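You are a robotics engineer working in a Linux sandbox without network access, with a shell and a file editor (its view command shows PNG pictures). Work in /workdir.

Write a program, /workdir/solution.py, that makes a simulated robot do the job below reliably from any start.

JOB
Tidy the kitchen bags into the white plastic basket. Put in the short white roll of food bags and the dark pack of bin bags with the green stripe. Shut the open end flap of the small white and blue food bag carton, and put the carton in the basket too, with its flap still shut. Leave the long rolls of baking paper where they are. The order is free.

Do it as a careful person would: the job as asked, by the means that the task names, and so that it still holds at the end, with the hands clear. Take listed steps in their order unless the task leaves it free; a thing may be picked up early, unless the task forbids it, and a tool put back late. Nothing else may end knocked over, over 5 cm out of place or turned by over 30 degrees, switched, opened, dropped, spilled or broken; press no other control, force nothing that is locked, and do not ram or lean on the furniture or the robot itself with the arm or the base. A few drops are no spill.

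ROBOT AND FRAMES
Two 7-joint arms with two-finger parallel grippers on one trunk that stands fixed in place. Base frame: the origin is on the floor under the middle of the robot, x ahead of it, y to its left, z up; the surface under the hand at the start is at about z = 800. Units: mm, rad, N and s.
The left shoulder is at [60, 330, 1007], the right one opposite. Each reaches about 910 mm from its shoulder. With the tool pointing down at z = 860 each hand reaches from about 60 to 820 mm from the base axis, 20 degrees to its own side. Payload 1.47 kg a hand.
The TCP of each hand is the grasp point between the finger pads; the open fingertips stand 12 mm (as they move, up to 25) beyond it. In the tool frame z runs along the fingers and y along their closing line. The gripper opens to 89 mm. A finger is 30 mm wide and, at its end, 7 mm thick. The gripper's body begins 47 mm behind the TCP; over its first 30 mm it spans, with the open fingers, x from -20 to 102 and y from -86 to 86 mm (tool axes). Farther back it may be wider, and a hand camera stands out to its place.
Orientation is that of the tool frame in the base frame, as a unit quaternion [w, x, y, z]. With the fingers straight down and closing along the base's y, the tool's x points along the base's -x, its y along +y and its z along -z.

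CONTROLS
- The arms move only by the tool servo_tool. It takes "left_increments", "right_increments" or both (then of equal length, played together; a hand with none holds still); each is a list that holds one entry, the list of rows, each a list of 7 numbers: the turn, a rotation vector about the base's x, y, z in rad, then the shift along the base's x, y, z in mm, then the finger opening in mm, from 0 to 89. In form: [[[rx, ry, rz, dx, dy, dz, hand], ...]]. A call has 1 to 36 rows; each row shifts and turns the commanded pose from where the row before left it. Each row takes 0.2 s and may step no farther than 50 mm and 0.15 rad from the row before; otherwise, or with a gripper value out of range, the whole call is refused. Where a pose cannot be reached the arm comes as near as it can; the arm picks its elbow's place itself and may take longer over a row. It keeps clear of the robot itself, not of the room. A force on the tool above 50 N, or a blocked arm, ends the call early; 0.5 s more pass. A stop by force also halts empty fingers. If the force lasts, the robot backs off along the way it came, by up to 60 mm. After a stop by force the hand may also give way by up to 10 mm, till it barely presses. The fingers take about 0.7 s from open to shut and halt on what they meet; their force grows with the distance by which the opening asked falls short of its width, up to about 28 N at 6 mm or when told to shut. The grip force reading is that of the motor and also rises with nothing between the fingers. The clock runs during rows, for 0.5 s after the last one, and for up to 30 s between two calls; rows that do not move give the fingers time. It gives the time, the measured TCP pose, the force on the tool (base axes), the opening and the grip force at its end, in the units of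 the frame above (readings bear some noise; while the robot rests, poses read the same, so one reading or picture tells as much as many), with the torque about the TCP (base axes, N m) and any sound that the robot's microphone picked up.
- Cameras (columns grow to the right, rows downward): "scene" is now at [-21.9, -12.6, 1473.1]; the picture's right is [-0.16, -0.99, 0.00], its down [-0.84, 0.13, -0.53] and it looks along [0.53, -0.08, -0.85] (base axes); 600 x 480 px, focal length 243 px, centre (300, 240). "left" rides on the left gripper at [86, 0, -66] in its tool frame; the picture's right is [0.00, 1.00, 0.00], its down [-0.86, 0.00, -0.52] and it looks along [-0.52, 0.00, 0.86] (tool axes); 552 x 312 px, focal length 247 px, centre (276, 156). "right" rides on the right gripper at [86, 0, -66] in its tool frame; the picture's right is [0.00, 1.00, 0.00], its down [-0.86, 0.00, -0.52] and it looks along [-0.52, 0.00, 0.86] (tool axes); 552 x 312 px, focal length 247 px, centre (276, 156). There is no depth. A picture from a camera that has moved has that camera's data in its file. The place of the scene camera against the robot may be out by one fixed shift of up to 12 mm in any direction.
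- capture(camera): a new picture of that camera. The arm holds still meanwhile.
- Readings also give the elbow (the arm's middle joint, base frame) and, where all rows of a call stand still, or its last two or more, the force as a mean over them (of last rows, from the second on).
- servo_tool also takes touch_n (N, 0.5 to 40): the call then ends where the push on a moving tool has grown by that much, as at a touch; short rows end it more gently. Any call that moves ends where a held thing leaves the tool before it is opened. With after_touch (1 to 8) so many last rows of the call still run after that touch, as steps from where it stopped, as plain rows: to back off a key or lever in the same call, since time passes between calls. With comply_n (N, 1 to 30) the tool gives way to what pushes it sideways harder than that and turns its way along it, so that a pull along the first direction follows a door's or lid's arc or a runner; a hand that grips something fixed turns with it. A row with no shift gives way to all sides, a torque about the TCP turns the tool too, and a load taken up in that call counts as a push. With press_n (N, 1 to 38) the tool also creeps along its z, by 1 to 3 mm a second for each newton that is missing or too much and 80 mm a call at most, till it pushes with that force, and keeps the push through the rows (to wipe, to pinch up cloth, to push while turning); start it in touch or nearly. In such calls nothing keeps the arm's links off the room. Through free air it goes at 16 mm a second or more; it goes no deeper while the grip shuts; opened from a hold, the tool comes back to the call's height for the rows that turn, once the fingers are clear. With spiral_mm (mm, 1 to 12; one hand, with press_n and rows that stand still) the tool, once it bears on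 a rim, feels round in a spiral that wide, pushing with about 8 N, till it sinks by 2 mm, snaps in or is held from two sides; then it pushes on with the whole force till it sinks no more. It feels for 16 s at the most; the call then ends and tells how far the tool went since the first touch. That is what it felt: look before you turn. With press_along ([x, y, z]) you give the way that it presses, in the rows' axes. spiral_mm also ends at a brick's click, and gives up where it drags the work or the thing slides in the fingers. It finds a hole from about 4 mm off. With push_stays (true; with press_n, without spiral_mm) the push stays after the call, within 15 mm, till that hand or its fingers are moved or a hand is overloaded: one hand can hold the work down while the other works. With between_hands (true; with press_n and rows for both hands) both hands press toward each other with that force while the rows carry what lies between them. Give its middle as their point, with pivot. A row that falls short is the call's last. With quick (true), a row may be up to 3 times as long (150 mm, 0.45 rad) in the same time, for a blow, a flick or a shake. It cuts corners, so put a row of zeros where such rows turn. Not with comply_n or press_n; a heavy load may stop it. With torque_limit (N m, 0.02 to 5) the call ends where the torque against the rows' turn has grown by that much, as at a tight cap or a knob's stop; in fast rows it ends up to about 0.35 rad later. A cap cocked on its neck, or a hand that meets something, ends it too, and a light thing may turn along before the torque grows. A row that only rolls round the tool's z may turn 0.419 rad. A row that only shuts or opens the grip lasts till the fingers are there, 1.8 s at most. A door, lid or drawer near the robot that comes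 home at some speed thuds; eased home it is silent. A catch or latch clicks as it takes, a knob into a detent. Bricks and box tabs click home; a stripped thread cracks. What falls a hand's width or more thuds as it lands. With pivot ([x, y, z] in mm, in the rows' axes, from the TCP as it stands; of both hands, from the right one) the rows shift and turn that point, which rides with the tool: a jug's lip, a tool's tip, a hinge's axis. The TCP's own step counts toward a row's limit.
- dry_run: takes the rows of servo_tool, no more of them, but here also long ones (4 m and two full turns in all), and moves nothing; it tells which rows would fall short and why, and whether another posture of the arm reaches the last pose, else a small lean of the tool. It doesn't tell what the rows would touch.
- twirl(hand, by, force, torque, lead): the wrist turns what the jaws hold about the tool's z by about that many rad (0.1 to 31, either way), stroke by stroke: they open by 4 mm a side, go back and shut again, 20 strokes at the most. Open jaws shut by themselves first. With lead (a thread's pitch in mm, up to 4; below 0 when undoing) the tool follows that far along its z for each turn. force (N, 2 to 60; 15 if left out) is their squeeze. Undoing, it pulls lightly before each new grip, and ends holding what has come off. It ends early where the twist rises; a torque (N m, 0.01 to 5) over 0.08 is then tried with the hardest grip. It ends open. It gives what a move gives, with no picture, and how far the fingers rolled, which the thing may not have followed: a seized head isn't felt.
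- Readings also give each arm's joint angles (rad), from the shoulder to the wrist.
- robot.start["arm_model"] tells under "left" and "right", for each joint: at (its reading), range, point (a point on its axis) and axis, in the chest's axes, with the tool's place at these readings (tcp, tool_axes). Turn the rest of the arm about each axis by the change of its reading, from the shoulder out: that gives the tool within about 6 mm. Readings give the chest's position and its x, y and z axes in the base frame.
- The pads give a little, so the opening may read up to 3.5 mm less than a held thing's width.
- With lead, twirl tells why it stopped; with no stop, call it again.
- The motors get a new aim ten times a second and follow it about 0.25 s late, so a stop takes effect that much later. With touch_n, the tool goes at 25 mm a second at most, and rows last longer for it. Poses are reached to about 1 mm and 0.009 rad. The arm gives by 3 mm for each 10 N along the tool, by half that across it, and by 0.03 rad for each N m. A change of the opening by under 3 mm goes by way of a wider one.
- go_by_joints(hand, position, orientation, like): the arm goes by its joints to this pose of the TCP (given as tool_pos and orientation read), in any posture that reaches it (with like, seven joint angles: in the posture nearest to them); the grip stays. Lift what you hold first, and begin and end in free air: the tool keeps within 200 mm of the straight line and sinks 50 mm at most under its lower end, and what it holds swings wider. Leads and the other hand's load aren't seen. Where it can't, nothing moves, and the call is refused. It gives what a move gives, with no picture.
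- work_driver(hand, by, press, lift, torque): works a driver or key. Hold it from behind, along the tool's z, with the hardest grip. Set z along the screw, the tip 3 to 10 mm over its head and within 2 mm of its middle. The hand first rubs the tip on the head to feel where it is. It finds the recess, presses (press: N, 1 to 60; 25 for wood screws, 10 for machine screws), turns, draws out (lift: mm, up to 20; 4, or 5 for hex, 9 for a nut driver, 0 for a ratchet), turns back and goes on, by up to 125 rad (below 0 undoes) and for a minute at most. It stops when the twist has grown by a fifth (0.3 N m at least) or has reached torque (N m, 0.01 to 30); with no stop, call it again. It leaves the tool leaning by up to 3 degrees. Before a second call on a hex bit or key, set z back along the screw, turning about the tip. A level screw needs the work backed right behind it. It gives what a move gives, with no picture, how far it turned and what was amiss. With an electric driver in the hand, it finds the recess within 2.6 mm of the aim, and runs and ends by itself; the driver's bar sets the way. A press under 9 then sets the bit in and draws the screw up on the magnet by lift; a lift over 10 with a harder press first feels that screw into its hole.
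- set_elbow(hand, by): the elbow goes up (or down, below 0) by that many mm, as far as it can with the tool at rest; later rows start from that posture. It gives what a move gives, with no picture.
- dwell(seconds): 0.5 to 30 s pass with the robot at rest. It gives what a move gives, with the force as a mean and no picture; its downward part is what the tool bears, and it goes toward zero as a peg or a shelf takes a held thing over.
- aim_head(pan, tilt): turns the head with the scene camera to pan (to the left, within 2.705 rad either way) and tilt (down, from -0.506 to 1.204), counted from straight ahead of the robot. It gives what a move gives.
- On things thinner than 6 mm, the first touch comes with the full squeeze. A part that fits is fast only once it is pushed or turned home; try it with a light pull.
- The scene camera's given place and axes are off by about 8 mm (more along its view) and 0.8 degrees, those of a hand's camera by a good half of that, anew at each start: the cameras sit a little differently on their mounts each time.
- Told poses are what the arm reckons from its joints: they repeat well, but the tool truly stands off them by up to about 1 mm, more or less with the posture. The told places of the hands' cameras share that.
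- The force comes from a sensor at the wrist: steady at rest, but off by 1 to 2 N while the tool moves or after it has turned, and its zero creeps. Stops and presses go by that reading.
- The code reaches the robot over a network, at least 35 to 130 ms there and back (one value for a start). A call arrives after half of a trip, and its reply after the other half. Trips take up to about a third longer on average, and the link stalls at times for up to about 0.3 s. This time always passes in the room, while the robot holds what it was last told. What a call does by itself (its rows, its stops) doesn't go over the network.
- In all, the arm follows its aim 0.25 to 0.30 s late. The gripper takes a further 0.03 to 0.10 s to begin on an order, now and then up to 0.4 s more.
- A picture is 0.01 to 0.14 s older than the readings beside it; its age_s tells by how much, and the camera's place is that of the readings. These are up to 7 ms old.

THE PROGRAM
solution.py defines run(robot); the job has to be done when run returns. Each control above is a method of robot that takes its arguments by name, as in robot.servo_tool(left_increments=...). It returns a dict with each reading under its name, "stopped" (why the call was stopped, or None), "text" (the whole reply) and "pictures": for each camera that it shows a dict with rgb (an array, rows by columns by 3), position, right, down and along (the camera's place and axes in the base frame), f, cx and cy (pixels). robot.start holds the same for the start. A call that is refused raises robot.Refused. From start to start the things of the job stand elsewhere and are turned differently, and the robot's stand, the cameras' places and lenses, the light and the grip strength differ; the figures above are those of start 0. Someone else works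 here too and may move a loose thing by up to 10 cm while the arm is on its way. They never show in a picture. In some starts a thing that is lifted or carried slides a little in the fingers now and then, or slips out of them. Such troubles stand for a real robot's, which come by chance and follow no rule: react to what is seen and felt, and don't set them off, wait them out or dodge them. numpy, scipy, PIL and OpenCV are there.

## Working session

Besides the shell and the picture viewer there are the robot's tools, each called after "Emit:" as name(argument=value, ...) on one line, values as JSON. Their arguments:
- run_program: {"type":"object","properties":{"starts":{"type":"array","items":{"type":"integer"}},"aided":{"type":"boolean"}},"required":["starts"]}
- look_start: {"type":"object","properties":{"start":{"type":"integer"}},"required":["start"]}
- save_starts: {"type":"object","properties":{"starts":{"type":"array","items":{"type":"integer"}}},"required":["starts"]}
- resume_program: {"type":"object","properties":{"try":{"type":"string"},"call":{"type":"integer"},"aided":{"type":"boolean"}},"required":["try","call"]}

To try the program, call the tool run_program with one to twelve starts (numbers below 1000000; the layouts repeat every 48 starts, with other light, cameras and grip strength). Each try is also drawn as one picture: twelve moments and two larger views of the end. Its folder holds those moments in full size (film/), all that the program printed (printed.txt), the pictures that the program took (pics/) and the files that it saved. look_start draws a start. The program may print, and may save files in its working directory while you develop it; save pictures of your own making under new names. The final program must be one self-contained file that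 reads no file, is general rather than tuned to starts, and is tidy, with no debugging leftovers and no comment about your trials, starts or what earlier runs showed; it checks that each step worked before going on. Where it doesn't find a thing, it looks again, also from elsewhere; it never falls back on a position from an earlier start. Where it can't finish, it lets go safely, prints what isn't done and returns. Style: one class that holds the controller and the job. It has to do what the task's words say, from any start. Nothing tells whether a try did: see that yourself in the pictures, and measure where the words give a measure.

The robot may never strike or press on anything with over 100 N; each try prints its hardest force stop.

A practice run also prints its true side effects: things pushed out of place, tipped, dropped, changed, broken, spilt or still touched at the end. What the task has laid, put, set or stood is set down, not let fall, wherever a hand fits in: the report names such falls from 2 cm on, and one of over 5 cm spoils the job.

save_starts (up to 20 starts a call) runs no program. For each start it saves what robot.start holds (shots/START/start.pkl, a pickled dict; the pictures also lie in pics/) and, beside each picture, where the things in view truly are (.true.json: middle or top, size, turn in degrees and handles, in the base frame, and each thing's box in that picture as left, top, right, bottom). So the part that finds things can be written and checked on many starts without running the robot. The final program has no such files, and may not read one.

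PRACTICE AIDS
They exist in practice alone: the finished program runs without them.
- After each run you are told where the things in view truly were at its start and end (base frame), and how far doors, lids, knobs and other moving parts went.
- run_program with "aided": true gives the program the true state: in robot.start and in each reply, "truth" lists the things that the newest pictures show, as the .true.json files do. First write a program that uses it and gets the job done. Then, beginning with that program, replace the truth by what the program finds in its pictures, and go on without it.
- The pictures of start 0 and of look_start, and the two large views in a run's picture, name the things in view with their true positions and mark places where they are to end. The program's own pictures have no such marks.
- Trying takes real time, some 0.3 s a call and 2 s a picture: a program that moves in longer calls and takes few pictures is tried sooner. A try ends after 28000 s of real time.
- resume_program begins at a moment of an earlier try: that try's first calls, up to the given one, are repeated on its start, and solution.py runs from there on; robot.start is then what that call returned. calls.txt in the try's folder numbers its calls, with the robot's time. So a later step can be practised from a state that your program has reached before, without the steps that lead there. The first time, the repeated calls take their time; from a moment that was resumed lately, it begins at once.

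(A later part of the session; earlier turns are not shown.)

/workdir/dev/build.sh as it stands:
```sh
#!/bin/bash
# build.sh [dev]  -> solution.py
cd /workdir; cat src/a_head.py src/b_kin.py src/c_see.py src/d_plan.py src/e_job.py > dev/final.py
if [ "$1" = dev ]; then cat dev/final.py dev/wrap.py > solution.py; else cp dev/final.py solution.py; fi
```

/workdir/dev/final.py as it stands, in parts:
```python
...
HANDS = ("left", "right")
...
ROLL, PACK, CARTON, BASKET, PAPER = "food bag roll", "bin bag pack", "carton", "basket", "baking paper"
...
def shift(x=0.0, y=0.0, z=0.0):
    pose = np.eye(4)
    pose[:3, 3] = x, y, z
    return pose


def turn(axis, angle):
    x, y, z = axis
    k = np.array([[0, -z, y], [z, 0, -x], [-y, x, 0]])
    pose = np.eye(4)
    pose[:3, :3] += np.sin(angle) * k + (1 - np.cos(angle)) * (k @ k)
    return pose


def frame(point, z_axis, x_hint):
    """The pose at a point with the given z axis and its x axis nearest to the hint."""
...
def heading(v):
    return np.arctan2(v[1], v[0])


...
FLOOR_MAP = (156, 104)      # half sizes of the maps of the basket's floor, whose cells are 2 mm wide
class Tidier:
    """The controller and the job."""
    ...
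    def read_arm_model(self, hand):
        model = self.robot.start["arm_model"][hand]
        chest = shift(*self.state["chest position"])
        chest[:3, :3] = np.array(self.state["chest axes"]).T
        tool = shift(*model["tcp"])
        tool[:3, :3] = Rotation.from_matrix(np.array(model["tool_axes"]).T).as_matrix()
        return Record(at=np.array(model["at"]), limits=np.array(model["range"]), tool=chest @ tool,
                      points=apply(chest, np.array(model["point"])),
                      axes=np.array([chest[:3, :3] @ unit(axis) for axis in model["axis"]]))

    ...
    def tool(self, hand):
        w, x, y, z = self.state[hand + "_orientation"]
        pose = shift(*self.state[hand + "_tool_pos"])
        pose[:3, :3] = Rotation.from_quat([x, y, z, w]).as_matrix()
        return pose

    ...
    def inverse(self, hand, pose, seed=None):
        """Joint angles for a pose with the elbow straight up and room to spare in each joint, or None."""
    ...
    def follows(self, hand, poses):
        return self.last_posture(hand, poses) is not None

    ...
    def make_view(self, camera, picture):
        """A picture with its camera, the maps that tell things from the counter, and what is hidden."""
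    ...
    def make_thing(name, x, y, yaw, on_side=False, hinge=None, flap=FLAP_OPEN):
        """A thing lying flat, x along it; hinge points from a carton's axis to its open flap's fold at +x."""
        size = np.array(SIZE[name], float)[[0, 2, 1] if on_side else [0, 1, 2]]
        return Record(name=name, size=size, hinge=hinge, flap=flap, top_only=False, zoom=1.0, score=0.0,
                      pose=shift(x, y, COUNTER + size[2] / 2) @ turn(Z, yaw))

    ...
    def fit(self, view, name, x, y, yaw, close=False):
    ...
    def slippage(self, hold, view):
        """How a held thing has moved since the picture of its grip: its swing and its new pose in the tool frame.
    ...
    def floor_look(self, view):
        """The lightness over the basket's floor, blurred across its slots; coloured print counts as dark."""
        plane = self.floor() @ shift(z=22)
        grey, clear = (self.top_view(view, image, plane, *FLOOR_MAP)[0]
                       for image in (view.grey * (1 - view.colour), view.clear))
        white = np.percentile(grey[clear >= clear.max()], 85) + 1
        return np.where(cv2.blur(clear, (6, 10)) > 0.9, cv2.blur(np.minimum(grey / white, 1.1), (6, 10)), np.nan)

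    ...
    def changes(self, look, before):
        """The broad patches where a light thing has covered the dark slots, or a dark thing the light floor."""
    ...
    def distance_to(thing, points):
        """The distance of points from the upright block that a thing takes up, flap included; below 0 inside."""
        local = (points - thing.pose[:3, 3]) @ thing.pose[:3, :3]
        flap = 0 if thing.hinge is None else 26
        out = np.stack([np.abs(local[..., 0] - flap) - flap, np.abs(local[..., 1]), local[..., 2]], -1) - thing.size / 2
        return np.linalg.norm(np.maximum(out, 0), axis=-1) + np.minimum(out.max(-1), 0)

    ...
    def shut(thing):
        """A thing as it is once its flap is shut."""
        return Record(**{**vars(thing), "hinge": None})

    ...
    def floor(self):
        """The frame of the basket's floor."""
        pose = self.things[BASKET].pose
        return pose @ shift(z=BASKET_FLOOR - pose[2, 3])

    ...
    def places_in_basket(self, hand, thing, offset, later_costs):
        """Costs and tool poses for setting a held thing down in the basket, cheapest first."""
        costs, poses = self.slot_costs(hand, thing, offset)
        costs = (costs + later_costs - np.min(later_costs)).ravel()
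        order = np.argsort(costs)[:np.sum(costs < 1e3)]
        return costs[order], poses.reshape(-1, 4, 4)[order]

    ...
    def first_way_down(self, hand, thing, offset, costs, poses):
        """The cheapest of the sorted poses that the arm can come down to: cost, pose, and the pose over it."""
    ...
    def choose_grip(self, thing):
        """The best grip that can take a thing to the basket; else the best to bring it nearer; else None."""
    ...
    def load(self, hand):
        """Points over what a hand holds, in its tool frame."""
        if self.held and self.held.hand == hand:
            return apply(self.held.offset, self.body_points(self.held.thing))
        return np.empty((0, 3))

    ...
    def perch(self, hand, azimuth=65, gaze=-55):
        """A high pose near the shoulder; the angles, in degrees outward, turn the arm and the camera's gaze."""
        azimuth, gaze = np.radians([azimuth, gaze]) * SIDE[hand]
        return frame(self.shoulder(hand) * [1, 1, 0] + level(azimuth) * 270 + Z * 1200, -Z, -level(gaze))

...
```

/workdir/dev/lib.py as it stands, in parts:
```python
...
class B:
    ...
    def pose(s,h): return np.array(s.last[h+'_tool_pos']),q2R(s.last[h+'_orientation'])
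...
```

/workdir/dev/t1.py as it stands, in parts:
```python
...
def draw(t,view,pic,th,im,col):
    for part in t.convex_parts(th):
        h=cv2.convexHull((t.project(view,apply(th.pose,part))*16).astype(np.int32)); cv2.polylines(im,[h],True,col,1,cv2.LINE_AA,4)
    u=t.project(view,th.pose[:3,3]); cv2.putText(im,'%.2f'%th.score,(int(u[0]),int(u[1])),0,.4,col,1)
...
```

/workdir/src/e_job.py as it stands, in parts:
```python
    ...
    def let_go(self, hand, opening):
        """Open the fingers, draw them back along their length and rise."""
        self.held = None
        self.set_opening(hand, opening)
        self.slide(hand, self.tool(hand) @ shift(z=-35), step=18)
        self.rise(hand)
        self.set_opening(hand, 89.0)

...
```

```bash
cd /workdir/dev; python3 sum.py 048; grep -h "NOTE\|left the tool" ../runs/048_*/log.txt | cut -c1-160; awk '{n=substr($0,2,3)+0} n>=78 && n<=135' ../runs/047_start966/log.txt | cut -c1-150; grep -c "let_go(hand, draw.opening + 8)" ../src/e_job.py; grep -c "counter's edge" ../src/d_plan.py
```

```text
048_start119 |F sdx1.6 arr0.95 |F draw STOP@31 > h sdl2.1 |F sdl2.1 arr1.11 |F f:carton@87(0.78 e4,2,0 [0,0,1]99) draw c:carton@90(0.86 e-4,2,0 [0,0,1]48) STOP@93 c:carton@104(0.85 e-4,5,0 [0,0,1]82) h <click@118> sdl-0.9 arr0.92 [132  254]cpu 26
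048_start139 |F NB@12[-83,-12] c:roll@17(0.77 e-5,-0,-0) sdx-0.4 arr0.69 |F draw STOP@39 sdl0.7 arr1.34 |F draw c:carton@82(0.81 e-5,1,0 [0,0,1]65) STOP@85 > h sdx-1.0 |F h <click@126> sdl-0.3 arr0.77 [140  261]cpu 26
048_start960 |F sdx11.8 arr0.78 |F draw STOP@34 
   !56 the bin bag pack slipped from the fingers
   |T arrNO 
   !75 the bin bag pack slipped from the fingers
   |T arrNO c:pack@89(1.0 e-9,-4,-1) 
   !96 the bin bag pack slipped from the fingers
   |T arrNO c:pack@109(0.99 e-9,-4,-0) sdl2.3 arr1.04 |F draw STOP@133 h <click@158> 
   !163 the carton slipped from the fingers
   |T arrNO f:carton@171(1.0 e20,-4,1 None0) c:carton@174(0.72 e-3,3,-0 None0) sdl12.7 arr0.89 [191  341]cpu 31
[ 78  157]      grip right cost 0.6 kind (10, 0) roll 0 open 89 direct True cpu 1.3
[ 85  173]      close right carton (593,70) y31 sc 0.79 seen 1.00 z1.01 h[0, 0, 1]99  | err [-50.0, -24.0] dyaw -179.6
[ 85  173]      grip right cost 1.6 kind (10, 15) roll 0 open 89 direct True cpu 1.4
[ 87  176]      close right carton (592,69) y31 sc 0.82 seen 0.79 z1.01 h[0, 0, 1]99  | err [-51.0, -25.0] dyaw -179.6
[ 89  179]    take  
[ 93  186]   shut_flap
[ 97  191]      hold -1 0 -1
[104  206]      hold -25 6 -1
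[106  210]   put_on_counter
[107  210]      hold -23 5 0
[112  226]      set_down at [-45.0, 404.0] l tilt 23 height 1.0
[116  231]  tidy carton False
[116  231]   pick_up carton
[116  231]      grip right cost 0.5 kind (0, 0) roll 0 open 89 direct True cpu 2.1
[118  238]      close right carton (578,42) y-180 sc 0.94 seen 1.00 z1.02 h[0, 0, 1]48  | err [-5.0, -9.0] dyaw 0.1
[118  238]      grip right cost 0.5 kind (0, 0) roll 0 open 89 direct True cpu 1.6
[120  245]      close right carton (582,57) y-180 sc 0.72 seen 1.00 z1.01 h[0, 0, 1]65  | err [-1.0, 6.0] dyaw 0.0
[122  247]    take  
[126  254]   shut_flap
[129  257]      hold 0 0 0
[134  270]    heard click
1
1
```

```bash
cd /workdir; dev/build.sh; python3 -m py_compile solution.py; awk 'length>120' solution.py; grep -n "truth\|pickle\|open(\|Dev\|forced" solution.py; wc -l solution.py; md5sum solution.py; rm -rf src_bak4; cp -r src src_bak4
```

```text
1583 solution.py
9bdb4ff2ed9a3dcc8ea208eeab2e1a77  solution.py
```

Emit:
run_program(starts=[967,1936,1937,1938,1940,1941,1942,1944,1945,1946,1948,1949], aided=false)

```text
start 967: the program ran to its end; ended at 285 s after 147 calls; force stops 0; side effects: none; picture: runs/049_start967/film.png
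truly, at the start (base frame, mm): food bag roll middle [489.0, 28.0, 820.0], turned 84.0 degrees; white basket top [630.0, -408.0, 804.0], turned -125.0 degrees; carton flap middle [780.0, -120.0, 857.0], turned to 99.2 degrees (shut 0.0, open 170.0); food bag carton middle [865.0, -34.0, 826.0], turned -135.0 degrees; roll of bin bags middle [421.0, 350.0, 826.0], turned 67.0 degrees; white basket middle [630.0, -408.0, 857.0], turned -125.0 degrees
truly, at the end (base frame, mm): food bag roll middle [677.0, -325.0, 825.0], turned 145.0 degrees; carton flap middle [507.0, -494.0, 828.0], turned to 0.0 degrees (shut 0.0, open 170.0); food bag carton middle [559.0, -417.0, 830.0], turned -124.0 degrees; roll of bin bags middle [639.0, -464.0, 830.0], turned -124.0 degrees
truly, parts that move: carton flap turns from 0 (shut) to 170 (open) degrees: 99.2 at the start, 0 to 99.2 on the way, 0 at the end; front dust tab turns from 0 (shut) to 150 (open) degrees: 0 at the start, 0 to 0 on the way, 0 at the end; second drawer slides from 0 (shut) to 595 (open) mm: 0 at the start, 0 to 0 on the way, 0 at the end; kitchen scale tare button slides from 0 (shut) to 2 (open) mm: -0 at the start, -0 to -0 on the way, -0 at the end; top drawer slides from 0 (shut) to 595 (open) mm: 0 at the start, 0 to 0 on the way, 0 at the end; third drawer slides from 0 (shut) to 595 (open) mm: 0 at the start, 0 to 0 on the way, 0 at the end; end cupboard door turns from 0 (shut) to 108 (open) degrees: 0 at the start, 0 to 0 on the way, 0 at the end
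Setback: the bin bag pack slipped from the fingers.
Setback: the carton slipped from the fingers.

start 1936: the program ran to its end; ended at 219 s after 115 calls; force stops 0; side effects: none; picture: runs/049_start1936/film.png
truly, at the start (base frame, mm): food bag roll middle [349.0, 189.0, 820.0], turned -91.0 degrees; carton flap middle [792.0, 146.0, 857.0], turned to 99.2 degrees (shut 0.0, open 170.0); food bag carton middle [703.0, 228.0, 826.0], turned -43.0 degrees; roll of bin bags middle [297.0, 397.0, 826.0], turned 0.0 degrees
truly, at the end (base frame, mm): food bag roll middle [646.0, -402.0, 825.0], turned 94.0 degrees; carton flap middle [684.0, -353.0, 828.0], turned to 0.0 degrees (shut 0.0, open 170.0); food bag carton middle [777.0, -347.0, 830.0], turned -176.0 degrees; roll of bin bags middle [783.0, -424.0, 829.0], turned 5.0 degrees
truly, parts that move: carton flap turns from 0 (shut) to 170 (open) degrees: 99.2 at the start, -0 to 99.2 on the way, 0 at the end; front dust tab turns from 0 (shut) to 150 (open) degrees: 0 at the start, 0 to 0 on the way, 0 at the end; kitchen scale tare button slides from 0 (shut) to 2 (open) mm: -0 at the start, -0 to -0 on the way, -0 at the end; second drawer slides from 0 (shut) to 595 (open) mm: 0 at the start, 0 to 0 on the way, 0 at the end

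start 1937: the program ran to its end; ended at 217 s after 108 calls; force stops 0; side effects: none; picture: runs/049_start1937/film.png
truly, at the start (base frame, mm): food bag roll middle [431.0, -14.0, 820.0], turned -12.0 degrees; white basket top [721.0, -418.0, 804.0], turned 58.0 degrees; carton flap middle [579.0, 245.0, 857.0], turned to 99.2 degrees (shut 0.0, open 170.0); food bag carton middle [696.0, 213.0, 826.0], turned 165.0 degrees; roll of bin bags middle [284.0, 89.0, 826.0], turned -98.0 degrees; rear dust tab middle [603.0, 217.0, 827.0], turned to 0.0 degrees (shut 0.0, open 150.0)
truly, at the end (base frame, mm): food bag roll middle [785.0, -329.0, 825.0], turned -32.0 degrees; food bag carton middle [663.0, -425.0, 830.0], turned 60.0 degrees; roll of bin bags middle [742.0, -476.0, 830.0], turned -122.0 degrees
truly, parts that move: carton flap turns from 0 (shut) to 170 (open) degrees: 99.2 at the start, -0 to 99.2 on the way, 0 at the end; rear dust tab turns from 0 (shut) to 150 (open) degrees: 0 at the start, 0 to 0 on the way, 0 at the end; front dust tab turns from 0 (shut) to 150 (open) degrees: 0 at the start, 0 to 0 on the way, 0 at the end; second drawer slides from 0 (shut) to 595 (open) mm: 0 at the start, 0 to 0 on the way, 0 at the end; kitchen scale tare button slides from 0 (shut) to 2 (open) mm: -0 at the start, -0 to -0 on the way, -0 at the end; third drawer slides from 0 (shut) to 595 (open) mm: 0 at the start, 0 to 0 on the way, 0 at the end

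start 1938: the program ran to its end; ended at 197 s after 98 calls; force stops 0; side effects: none; picture: runs/049_start1938/film.png
truly, at the start (base frame, mm): food bag roll middle [447.0, -378.0, 820.0], turned -102.0 degrees; carton flap middle [480.0, -675.0, 857.0], turned to 99.2 degrees (shut 0.0, open 170.0); food bag carton middle [598.0, -647.0, 826.0], turned -166.0 degrees; roll of bin bags middle [425.0, -105.0, 826.0], turned -62.0 degrees; front dust tab middle [504.0, -648.0, 827.0], turned to 0.0 degrees (shut 0.0, open 150.0)
truly, at the end (base frame, mm): food bag carton middle [93.0, -641.0, 830.0], turned -52.0 degrees; white basket middle [87.0, -702.0, 857.0], turned -53.0 degrees
truly, parts that move: carton flap turns from 0 (shut) to 170 (open) degrees: 99.2 at the start, -0 to 99.2 on the way, 0 at the end; front dust tab turns from 0 (shut) to 150 (open) degrees: 0 at the start, 0 to 0 on the way, 0 at the end; second drawer slides from 0 (shut) to 595 (open) mm: 0 at the start, 0 to 0 on the way, 0 at the end; kitchen scale tare button slides from 0 (shut) to 2 (open) mm: -0 at the start, -0 to -0 on the way, -0 at the end; end cupboard door turns from 0 (shut) to 108 (open) degrees: 0 at the start, 0 to 0 on the way, 0 at the end

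start 1940: the program ran to its end; ended at 202 s after 101 calls; force stops 0; side effects: none; picture: runs/049_start1940/film.png
truly, at the start (base frame, mm): food bag roll middle [415.0, 96.0, 820.0], turned 71.0 degrees; white basket top [667.0, -314.0, 804.0], turned -128.0 degrees; carton flap middle [702.0, 160.0, 857.0], turned to 99.2 degrees (shut 0.0, open 170.0); food bag carton middle [806.0, 98.0, 826.0], turned 149.0 degrees; roll of bin bags middle [294.0, 452.0, 826.0], turned 35.0 degrees
truly, at the end (base frame, mm): food bag roll middle [607.0, -395.0, 824.0], turned -38.0 degrees; carton flap middle [607.0, -333.0, 828.0], turned to 0.0 degrees (shut 0.0, open 170.0); food bag carton middle [665.0, -261.0, 830.0], turned -129.0 degrees; roll of bin bags middle [723.0, -312.0, 829.0], turned 52.0 degrees
truly, parts that move: carton flap turns from 0 (shut) to 170 (open) degrees: 99.2 at the start, -0 to 99.2 on the way, 0 at the end; rear dust tab turns from 0 (shut) to 150 (open) degrees: 0 at the start, 0 to 0 on the way, 0 at the end; front dust tab turns from 0 (shut) to 150 (open) degrees: 0 at the start, 0 to 0 on the way, 0 at the end; second drawer slides from 0 (shut) to 595 (open) mm: 0 at the start, 0 to 0 on the way, 0 at the end; kitchen scale tare button slides from 0 (shut) to 2 (open) mm: -0 at the start, -0 to -0 on the way, -0 at the end

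start 1941: the program ran to its end; ended at 456 s after 269 calls; force stops 0; side effects: none; picture: runs/049_start1941/film.png
truly, at the start (base frame, mm): food bag roll middle [479.0, 59.0, 820.0], turned -116.0 degrees; white basket top [523.0, -359.0, 804.0], turned -138.0 degrees; carton flap middle [810.0, 90.0, 857.0], turned to 99.2 degrees (shut 0.0, open 170.0); food bag carton middle [750.0, 195.0, 826.0], turned -61.0 degrees; roll of bin bags middle [385.0, 358.0, 826.0], turned 177.0 degrees; white basket middle [523.0, -359.0, 857.0], turned -138.0 degrees
truly, at the end (base frame, mm): food bag roll middle [458.0, -439.0, 824.0], turned 133.0 degrees; white basket top [523.0, -359.0, 804.0], turned -138.0 degrees; carton flap middle [656.0, -317.0, 828.0], turned to 0.0 degrees (shut 0.0, open 170.0); food bag carton middle [587.0, -379.0, 830.0], turned 42.0 degrees; roll of bin bags middle [532.0, -309.0, 829.0], turned -138.0 degrees
truly, parts that move: carton flap turns from 0 (shut) to 170 (open) degrees: 99.2 at the start, -0 to 99.2 on the way, 0 at the end; top drawer slides from 0 (shut) to 595 (open) mm: 0 at the start, 0 to 0 on the way, 0 at the end; front dust tab turns from 0 (shut) to 150 (open) degrees: 0 at the start, 0 to 0.7 on the way, 0.7 at the end; second drawer slides from 0 (shut) to 595 (open) mm: 0 at the start, 0 to 0 on the way, 0 at the end; end cupboard door turns from 0 (shut) to 108 (open) degrees: 0 at the start, 0 to 0 on the way, 0 at the end; kitchen scale tare button slides from 0 (shut) to 2 (open) mm: -0 at the start, -0 to -0 on the way, -0 at the end; third drawer slides from 0 (shut) to 595 (open) mm: 0 at the start, 0 to 0 on the way, 0 at the end
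Setback: the bin bag pack slipped from the fingers.
Setback: the bin bag pack slipped from the fingers.
Setback: the bin bag pack slipped from the fingers.
Setback: the bin bag pack slipped from the fingers.
Setback: the carton slipped from the fingers.
Setback: the carton slipped from the fingers.
Setback: the carton slipped from the fingers.
Setback: the carton slipped from the fingers.

start 1942: the program ran to its end; ended at 164 s after 86 calls; force stops 0; side effects: none; picture: runs/049_start1942/film.png
truly, at the start (base frame, mm): food bag roll middle [430.0, 41.0, 820.0], turned -65.0 degrees; white basket top [517.0, -317.0, 804.0], turned 108.0 degrees; carton flap middle [776.0, 78.0, 857.0], turned to 99.2 degrees (shut 0.0, open 170.0); food bag carton middle [655.0, 74.0, 826.0], turned 2.0 degrees; roll of bin bags middle [355.0, 312.0, 826.0], turned 60.0 degrees; white basket middle [517.0, -317.0, 857.0], turned 108.0 degrees
truly, at the end (base frame, mm): food bag roll middle [548.0, -400.0, 824.0], turned 18.0 degrees; carton flap middle [520.0, -161.0, 828.0], turned to 0.0 degrees (shut 0.0, open 170.0); food bag carton middle [548.0, -250.0, 830.0], turned 107.0 degrees; roll of bin bags middle [465.0, -288.0, 830.0], turned 107.0 degrees
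truly, parts that move: carton flap turns from 0 (shut) to 170 (open) degrees: 99.2 at the start, -0 to 99.2 on the way, 0 at the end; top drawer slides from 0 (shut) to 595 (open) mm: 0 at the start, 0 to 0 on the way, 0 at the end; second drawer slides from 0 (shut) to 595 (open) mm: 0 at the start, 0 to 0 on the way, 0 at the end; third drawer slides from 0 (shut) to 595 (open) mm: 0 at the start, 0 to 0 on the way, 0 at the end; end cupboard door turns from 0 (shut) to 108 (open) degrees: 0 at the start, 0 to 0 on the way, 0 at the end; kitchen scale tare button slides from 0 (shut) to 2 (open) mm: -0 at the start, -0 to -0 on the way, -0 at the end

start 1944: the program ran to its end; ended at 412 s after 238 calls; force stops 0; side effects: none; picture: runs/049_start1944/film.png
truly, at the start (base frame, mm): food bag roll middle [637.0, 57.0, 820.0], turned 165.0 degrees; white basket top [778.0, -398.0, 804.0], turned 102.0 degrees; carton flap middle [672.0, 339.0, 857.0], turned to 99.2 degrees (shut 0.0, open 170.0); food bag carton middle [711.0, 225.0, 826.0], turned 109.0 degrees; roll of bin bags middle [440.0, 69.0, 826.0], turned 178.0 degrees
truly, at the end (base frame, mm): food bag roll middle [804.0, -516.0, 825.0], turned -168.0 degrees; white basket top [778.0, -398.0, 804.0], turned 102.0 degrees; carton flap middle [694.0, -438.0, 828.0], turned to 0.0 degrees (shut 0.0, open 170.0); food bag carton middle [785.0, -419.0, 830.0], turned -168.0 degrees; roll of bin bags middle [764.0, -331.0, 829.0], turned 12.0 degrees
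truly, parts that move: carton flap turns from 0 (shut) to 170 (open) degrees: 99.2 at the start, -0 to 99.2 on the way, 0 at the end; rear dust tab turns from 0 (shut) to 150 (open) degrees: 0 at the start, 0 to 0 on the way, 0 at the end; kitchen scale tare button slides from 0 (shut) to 2 (open) mm: -0 at the start, -0 to -0 on the way, -0 at the end; second drawer slides from 0 (shut) to 595 (open) mm: 0 at the start, 0 to 0 on the way, 0 at the end; top drawer slides from 0 (shut) to 595 (open) mm: 0 at the start, 0 to 0 on the way, 0 at the end
Setback: the bin bag pack slipped from the fingers.
Setback: the bin bag pack slipped from the fingers.
Setback: the carton slipped from the fingers.
Setback: the carton slipped from the fingers.
Setback: the carton slipped from the fingers.
Setback: the carton slipped from the fingers.

start 1945: the program ran to its end; ended at 210 s after 123 calls; force stops 0; side effects: none; picture: runs/049_start1945/film.png
truly, at the start (base frame, mm): food bag roll middle [523.0, 124.0, 820.0], turned 175.0 degrees; white basket top [719.0, -410.0, 804.0], turned 36.0 degrees; carton flap middle [875.0, -111.0, 857.0], turned to 99.2 degrees (shut 0.0, open 170.0); food bag carton middle [764.0, -64.0, 826.0], turned -23.0 degrees; roll of bin bags middle [330.0, 117.0, 826.0], turned -122.0 degrees
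truly, at the end (base frame, mm): food bag roll middle [802.0, -351.0, 824.0], turned 125.0 degrees; food bag carton middle [701.0, -356.0, 852.0], turned 35.0 degrees; roll of bin bags middle [698.0, -467.0, 830.0], turned 36.0 degrees
truly, parts that move: carton flap turns from 0 (shut) to 170 (open) degrees: 99.2 at the start, -0 to 99.2 on the way, -0 at the end; second drawer slides from 0 (shut) to 595 (open) mm: 0 at the start, 0 to 0 on the way, 0 at the end; third drawer slides from 0 (shut) to 595 (open) mm: 0 at the start, 0 to 0 on the way, 0 at the end; top drawer slides from 0 (shut) to 595 (open) mm: 0 at the start, 0 to 0 on the way, 0 at the end
Setback: the food bag roll slipped from the fingers.
Setback: the bin bag pack slipped from the fingers.

start 1946: the program ran to its end; ended at 199 s after 100 calls; force stops 0; side effects: none; picture: runs/049_start1946/film.png
truly, at the start (base frame, mm): food bag roll middle [448.0, 152.0, 820.0], turned 21.0 degrees; white basket top [580.0, -312.0, 804.0], turned -159.0 degrees; carton flap middle [640.0, 213.0, 857.0], turned to 99.2 degrees (shut 0.0, open 170.0); food bag carton middle [698.0, 107.0, 826.0], turned 118.0 degrees; roll of bin bags middle [274.0, 287.0, 826.0], turned -156.0 degrees; rear dust tab middle [636.0, 177.0, 827.0], turned to 0.0 degrees (shut 0.0, open 150.0); white basket middle [580.0, -312.0, 857.0], turned -159.0 degrees
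truly, at the end (base frame, mm): food bag roll middle [691.0, -273.0, 825.0], turned 111.0 degrees; food bag carton middle [519.0, -283.0, 830.0], turned 22.0 degrees; roll of bin bags middle [547.0, -356.0, 829.0], turned -160.0 degrees
truly, parts that move: carton flap turns from 0 (shut) to 170 (open) degrees: 99.2 at the start, -0 to 99.2 on the way, 0 at the end; rear dust tab turns from 0 (shut) to 150 (open) degrees: 0 at the start, 0 to 0 on the way, 0 at the end; top drawer slides from 0 (shut) to 595 (open) mm: 0 at the start, 0 to 0 on the way, 0 at the end; kitchen scale tare button slides from 0 (shut) to 2 (open) mm: -0 at the start, -0 to -0 on the way, -0 at the end; second drawer slides from 0 (shut) to 595 (open) mm: 0 at the start, 0 to 0 on the way, 0 at the end

start 1948: the program ran to its end; ended at 192 s after 100 calls; force stops 0; side effects: none; picture: runs/049_start1948/film.png
truly, at the start (base frame, mm): food bag roll middle [535.0, 100.0, 820.0], turned -145.0 degrees; white basket top [565.0, -391.0, 804.0], turned -173.0 degrees; carton flap middle [888.0, 269.0, 857.0], turned to 99.2 degrees (shut 0.0, open 170.0); food bag carton middle [856.0, 153.0, 826.0], turned 75.0 degrees; roll of bin bags middle [374.0, 130.0, 826.0], turned 82.0 degrees; white basket middle [565.0, -391.0, 857.0], turned -173.0 degrees
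truly, at the end (base frame, mm): food bag roll middle [467.0, -397.0, 825.0], turned -83.0 degrees; white basket top [565.0, -391.0, 804.0], turned -173.0 degrees; carton flap middle [706.0, -415.0, 828.0], turned to 0.0 degrees (shut 0.0, open 170.0); food bag carton middle [614.0, -428.0, 830.0], turned 8.0 degrees; roll of bin bags middle [594.0, -336.0, 830.0], turned 7.0 degrees
truly, parts that move: carton flap turns from 0 (shut) to 170 (open) degrees: 99.2 at the start, -0 to 99.2 on the way, 0 at the end; second drawer slides from 0 (shut) to 595 (open) mm: 0 at the start, 0 to 0 on the way, 0 at the end; end cupboard door turns from 0 (shut) to 108 (open) degrees: 0 at the start, 0 to 0 on the way, 0 at the end; kitchen scale tare button slides from 0 (shut) to 2 (open) mm: -0 at the start, -0 to -0 on the way, -0 at the end

start 1949: the program ran to its end; ended at 189 s after 99 calls; force stops 0; side effects: none; picture: runs/049_start1949/film.png
truly, at the start (base frame, mm): food bag roll middle [507.0, 117.0, 820.0], turned -103.0 degrees; white basket top [643.0, -323.0, 804.0], turned 160.0 degrees; carton flap middle [766.0, 69.0, 857.0], turned to 99.2 degrees (shut 0.0, open 170.0); food bag carton middle [670.0, 143.0, 826.0], turned -38.0 degrees; roll of bin bags middle [324.0, 150.0, 826.0], turned -63.0 degrees; white basket middle [643.0, -323.0, 857.0], turned 160.0 degrees
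truly, at the end (base frame, mm): food bag roll middle [740.0, -358.0, 825.0], turned 70.0 degrees; white basket top [643.0, -323.0, 804.0], turned 160.0 degrees; food bag carton middle [597.0, -356.0, 830.0], turned -20.0 degrees; roll of bin bags middle [617.0, -256.0, 830.0], turned -20.0 degrees
truly, parts that move: carton flap turns from 0 (shut) to 170 (open) degrees: 99.2 at the start, -0 to 99.2 on the way, 0 at the end; second drawer slides from 0 (shut) to 595 (open) mm: 0 at the start, 0 to 0 on the way, 0 at the end; third drawer slides from 0 (shut) to 595 (open) mm: 0 at the start, 0 to 0 on the way, 0 at the end; kitchen scale tare button slides from 0 (shut) to 2 (open) mm: -0 at the start, -0 to -0 on the way, -0 at the end
```

```bash
cd /workdir/runs; python3 - <<'EOF'
import glob,cv2,numpy as np
ims=[]
for s in (1945,1938,1936):
    fs=sorted(glob.glob(f'049_start{s}/pics/*.png')); f=fs[-1]
    im=cv2.imread(f); cv2.putText(im,f'{s} '+f.split('/')[-1],(3,14),0,.5,(0,255,0),1); ims.append(im)
    g=cv2.imread(sorted(glob.glob(f'049_start{s}/film/*.png'))[-1]); g=cv2.resize(g,(390,312),interpolation=cv2.INTER_AREA); ims[-1]=np.hstack([im,g])
cv2.imwrite('/workdir/dev/v.png',np.vstack(ims))
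EOF
ls 049_start1945/pics | grep png | tr '\n' ' '; tail -16 049_start1945/calls.txt
```

```text
000_left.png 000_right.png 000_scene.png 005_scene.png 006_left.png 007_right.png 011_right.png 015_right.png 017_right.png 021_right.png 030_right.png 033_scene.png 034_left.png 035_right.png 040_right.png 042_right.png 046_right.png 060_right.png 064_right.png 066_right.png 070_right.png 079_right.png 082_scene.png 083_left.png 084_right.png 089_right.png 091_right.png 095_right.png 109_right.png 111_right.png 113_right.png 117_right.png 124_right.png 146_right.png 108 181.9 s servo_tool
109 183.7 s servo_tool
110 185.7 s go_by_joints
111 187.7 s go_by_joints
112 189.1 s servo_tool
113 191.6 s go_by_joints
114 196.4 s servo_tool
115 198.6 s servo_tool
116 200.4 s servo_tool
117 201.3 s servo_tool
118 202.8 s servo_tool
119 203.8 s servo_tool
120 205.9 s go_by_joints
121 206.0 s capture
122 208.2 s go_by_joints
123 210.1 s go_by_joints
```

View /workdir/dev/v.png

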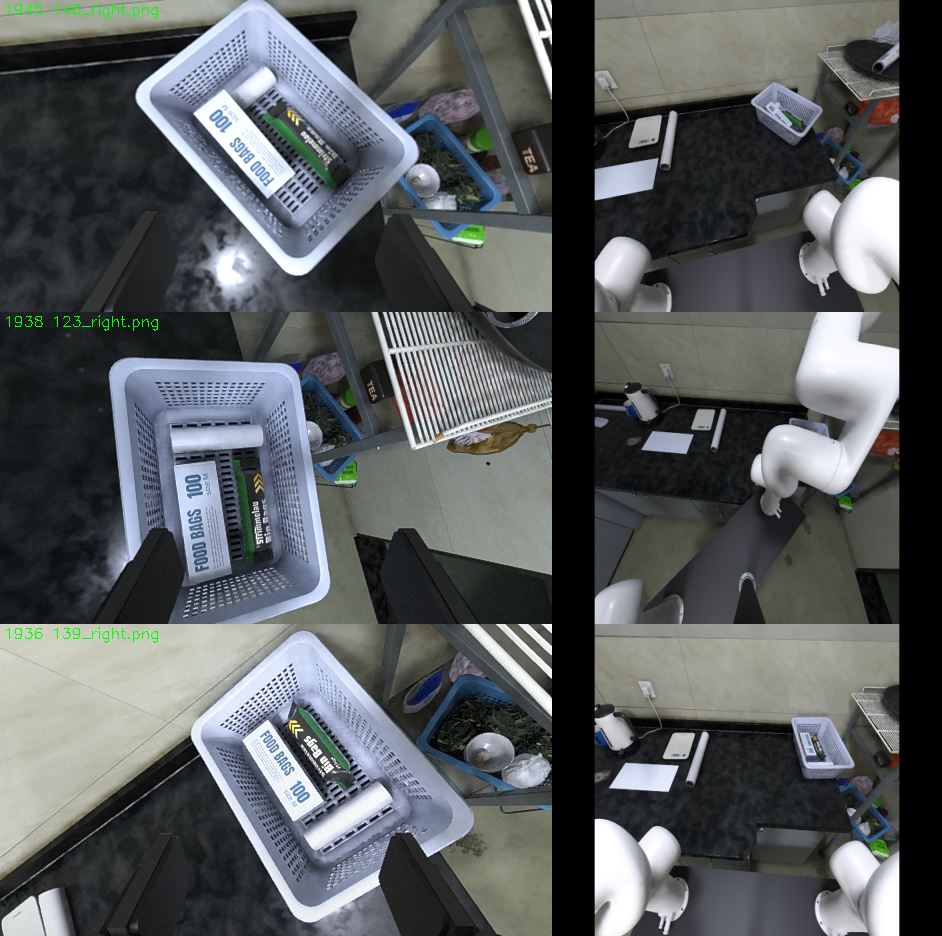

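```bash
cd /workdir/runs; python3 - <<'EOF'
import glob,cv2,numpy as np
ims=[]
for n in (60,109,111,113,117,124):
    im=cv2.imread(f'049_start1945/pics/{n:03d}_right.png'); cv2.putText(im,str(n),(3,14),0,.5,(0,255,0),1); ims.append(im)
cv2.imwrite('/workdir/dev/v.png',np.vstack([np.hstack(ims[i:i+2]) for i in (0,2,4)]))
EOF
cd /workdir/dev; cat > t16.py <<'EOF'
import sys,pickle,types,time
exec(open('/workdir/dev/final.py').read())
d=pickle.load(open('/workdir/shots/7/start.pkl','rb'))
t=Tidier(types.SimpleNamespace(start=d))
for h in HANDS: t.state[h+'_joint angles']=t.inverse(h,t.perch(h))
for n,a in {BASKET:(719,-410,36),PAPER:(770,330,0),ROLL:(523,124,175),PACK:(330,117,-122),CARTON:(764,-64,-23)}.items():
    th=t.make_thing(n,a[0],a[1],np.radians(a[2]),hinge=Z if n==CARTON else None); t.first_poses[n]=th.pose
    if n in (BASKET,PAPER,CARTON): t.things[n]=th
gx,gy=np.meshgrid(np.arange(-156,157,2.),np.arange(-104,105,2.)); cov=np.zeros(gx.shape,bool)
for n,a in {ROLL:(802,-351,125),PACK:(698,-467,36)}.items():
    th=t.make_thing(n,a[0],a[1],np.radians(a[2])); th.pose=np.linalg.inv(t.floor())@th.pose; print(n,th.pose[:2,3].round()); t.contents[n]=th
    cov|=t.distance_to(th,np.stack([gx,gy,gx*0+15],-1))<2
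t.floor_room=2*(distance_transform_edt(~cov)-distance_transform_edt(cov))
th=t.things[CARTON]; g=t.choose_grip(th); print(g.hand,g.kind,g.cost,g.direct); t.things.pop(CARTON)
c,p=t.places_in_basket(g.hand,t.shut(th),g.offset,0.0)
for k in range(6):
    L=np.linalg.inv(t.floor())@p[k]@g.offset; print(round(c[k],1),L[:2,3].round(),round(np.degrees(heading(L[:,0]))),t.follows(g.hand,[p[k]]))
c,p,o=t.first_way_down(g.hand,t.shut(th),g.offset,c,p); L=np.linalg.inv(t.floor())@p@g.offset; print('chosen',c,L[:2,3].round())
EOF
python3 t16.py
```

```text
food bag roll [102.  -1.]
bin bag pack [-50. -34.]
right (20, 15) 2.0436885132899354 True
5.2 [-42.  48.] 0 True
5.2 [-21.  48.] 0 True
5.5 [-42.  54.] 0 True
5.5 [-21.  54.] 0 True
6.0 [-42.  48.] 0 True
6.0 [-21.  48.] 0 True
chosen 5.168488640899579 [-42.  48.]
```

View /workdir/dev/v.png

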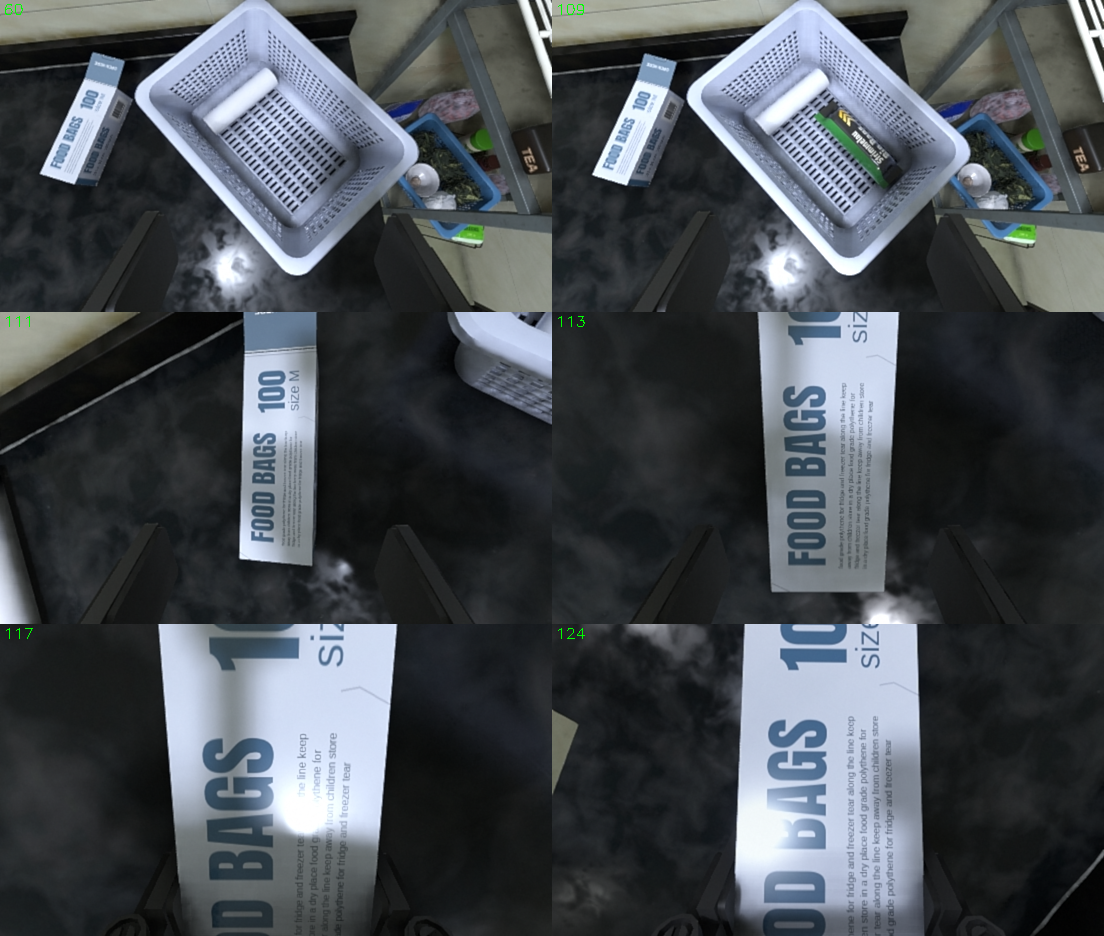

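```bash
cd /workdir/dev; cat >> t16.py <<'EOF'
for sw in (-16,-10,-5,5,10,16):
  for z in (0,12):
    off=shift(0,0,z)@turn(Y,np.radians(sw))@g.offset
    c,p=t.places_in_basket(g.hand,t.shut(th),off,0.0); best=c[0] if len(c) else None
    c,p,o=t.first_way_down(g.hand,t.shut(th),off,c,p)
    print(sw,z,'best',best and round(best,1),'chosen',round(c,1),None if p is None else (np.linalg.inv(t.floor())@p@off)[:2,3].round(), None if p is None else round(np.degrees(np.arccos(-p[2,2]))))
EOF
python3 t16.py | tail -12
```

```text
-16 0 best 6.2 chosen 6.2 [-21.  48.] 41
-16 12 best 4.5 chosen 4.5 [-21.  54.] 41
-10 0 best 5.8 chosen 5.8 [-42.  54.] 37
-10 12 best 3.3 chosen 3.3 [-42.  54.] 33
-5 0 best 5.9 chosen 5.9 [-42.  48.] 29
-5 12 best 2.9 chosen 2.9 [-42.  48.] 29
5 0 best 4.3 chosen 4.3 [-42.  48.] 21
5 12 best 2.7 chosen 2.7 [-42.  54.] 21
10 0 best 3.7 chosen 3.7 [-42.  48.] 18
10 12 best 2.3 chosen 2.3 [-42.  48.] 13
16 0 best 4.2 chosen 4.2 [-42.  48.] 16
16 12 best 1.4 chosen 1.4 [-42.  48.] 9
```

```bash
cd /workdir/dev; cat > t17.py <<'EOF'
import sys,json,pickle,types,time
exec(open('/workdir/dev/final.py').read())
from PIL import Image
d=pickle.load(open('/workdir/shots/7/start.pkl','rb')); t=Tidier(types.SimpleNamespace(start=d))
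def setp(h,p):
    t.state[h+'_joint angles']=t.inverse(h,p); t.state[h+'_tool_pos']=p[:3,3]; x,y,z,w=Rotation.from_matrix(p[:3,:3]).as_quat(); t.state[h+'_orientation']=[w,x,y,z]
setp('left',t.perch('left'))
R='/workdir/runs/049_start1945/pics/'
def view(n):
    j=json.load(open(R+'%03d_right.json'%n)); j['rgb']=np.array(Image.open(R+'%03d_right.png'%n).convert('RGB'))
    setp('right',frame(j['position'],j['along'],np.array(j['right']))@np.linalg.inv(t.lens['right']))
    return t.make_view('right',j)
L=[]
for n in (11,60,109,146):
    v=view(n); b=t.things[BASKET]=t.fit(v,BASKET,719,-410,np.radians(36),True); print(n,b.pose[:2,3].round(),round(np.degrees(heading(b.pose[:,0])),1),round(b.score,2))
    L.append(t.floor_look(v))
rows=[np.hstack([np.nan_to_num(l)*200 for l in L]),np.hstack([t.changes(l,L[0])*255. for l in L])]
cv2.imwrite('v.png',cv2.resize(np.vstack(rows).clip(0,255).astype(np.uint8),None,fx=1.5,fy=1.5))
v=view(111); c=t.fit(v,CARTON,764,-64,np.radians(-23),True); print('carton',c.pose[:2,3].round(),np.degrees(heading(c.pose[:,0])).round(),round(c.score,2),c.flap)
v0=view(117); T0=t.tool('right'); off=np.linalg.inv(T0)@c.pose; print('offset',off[:3,3].round(),np.degrees(np.arccos(-T0[2,2])).round())
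t.state['right_grip_width']=61; v0=view(117); v1=view(124)
sw,o=t.slippage(Record(view=v0,tool=T0,thing=c,gripped=off),v1); print('swing',np.degrees(sw),o[:3,3].round())
EOF
python3 t17.py
```

```text
11 [ 717. -410.] 36.0 0.98
60 [ 718. -410.] 36.0 0.97
109 [ 718. -410.] 36.0 0.98
146 [ 717. -410.] 36.0 0.97
carton [763. -65.] -23.0 1.0 99
offset [28. -0. 23.] 20.0
swing -16.0 [23. -0. 35.]
```

View /workdir/dev/v.png

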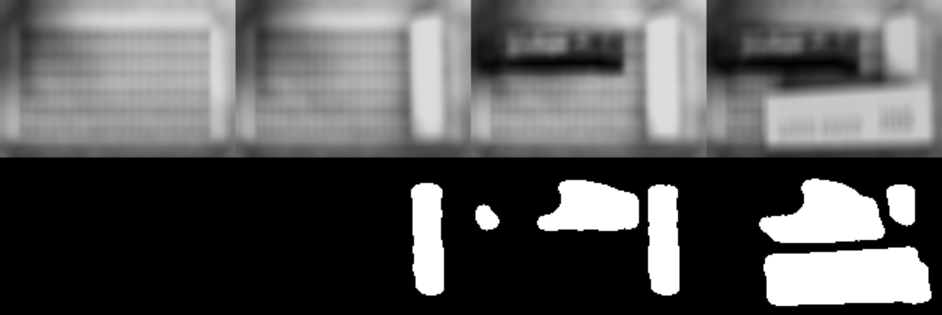

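```bash
cd /workdir/dev; cat >> t17.py <<'EOF'
cov=t.changes(L[2],L[0]); rows,cols=np.indices(cov.shape); pts=2.0*np.stack([cols,rows,0*rows],-1)-[*FLOOR_MAP,0]
for n,(x,y,a) in {ROLL:(102,0,90),PACK:(-42,-42,0)}.items():
    th=t.make_thing(n,0,0,0); th.pose=shift(x,y)@turn(Z,np.radians(a)); cov|=t.distance_to(th,pts)<0; t.contents[n]=th
t.floor_room=2*(distance_transform_edt(~cov)-distance_transform_edt(cov)); c.hinge=None
for name,of in (('gripped',off),('swung',o)):
    cs,ps=t.places_in_basket('right',c,of,0.0)
    for k in range(5):
        Lk=np.linalg.inv(t.floor())@ps[k]@of; print(name,round(cs[k],1),Lk[:2,3].round(),round(np.degrees(np.arccos(-ps[k][2,2]))),t.follows('right',[ps[k]]))
    cc,p,ov=t.first_way_down('right',c,of,cs,ps); print(' chosen',round(cc,1),(np.linalg.inv(t.floor())@p@of)[:2,3].round())
EOF
python3 t17.py | tail -12
```

```text
gripped 2.8 [-42.  48.] 25 True
gripped 3.4 [-42.  48.] 30 True
gripped 4.0 [-42.  42.] 25 True
gripped 4.4 [-21.  48.] 25 True
gripped 4.5 [-42.  54.] 30 True
 chosen 2.8 [-42.  48.]
swung 16.7 [21. 48.] 42 True
swung 17.4 [21. 54.] 42 True
swung 17.7 [21. 42.] 39 True
swung 17.8 [ 0. 48.] 42 True
swung 17.9 [21. 48.] 39 True
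 chosen 16.7 [21. 48.]
```

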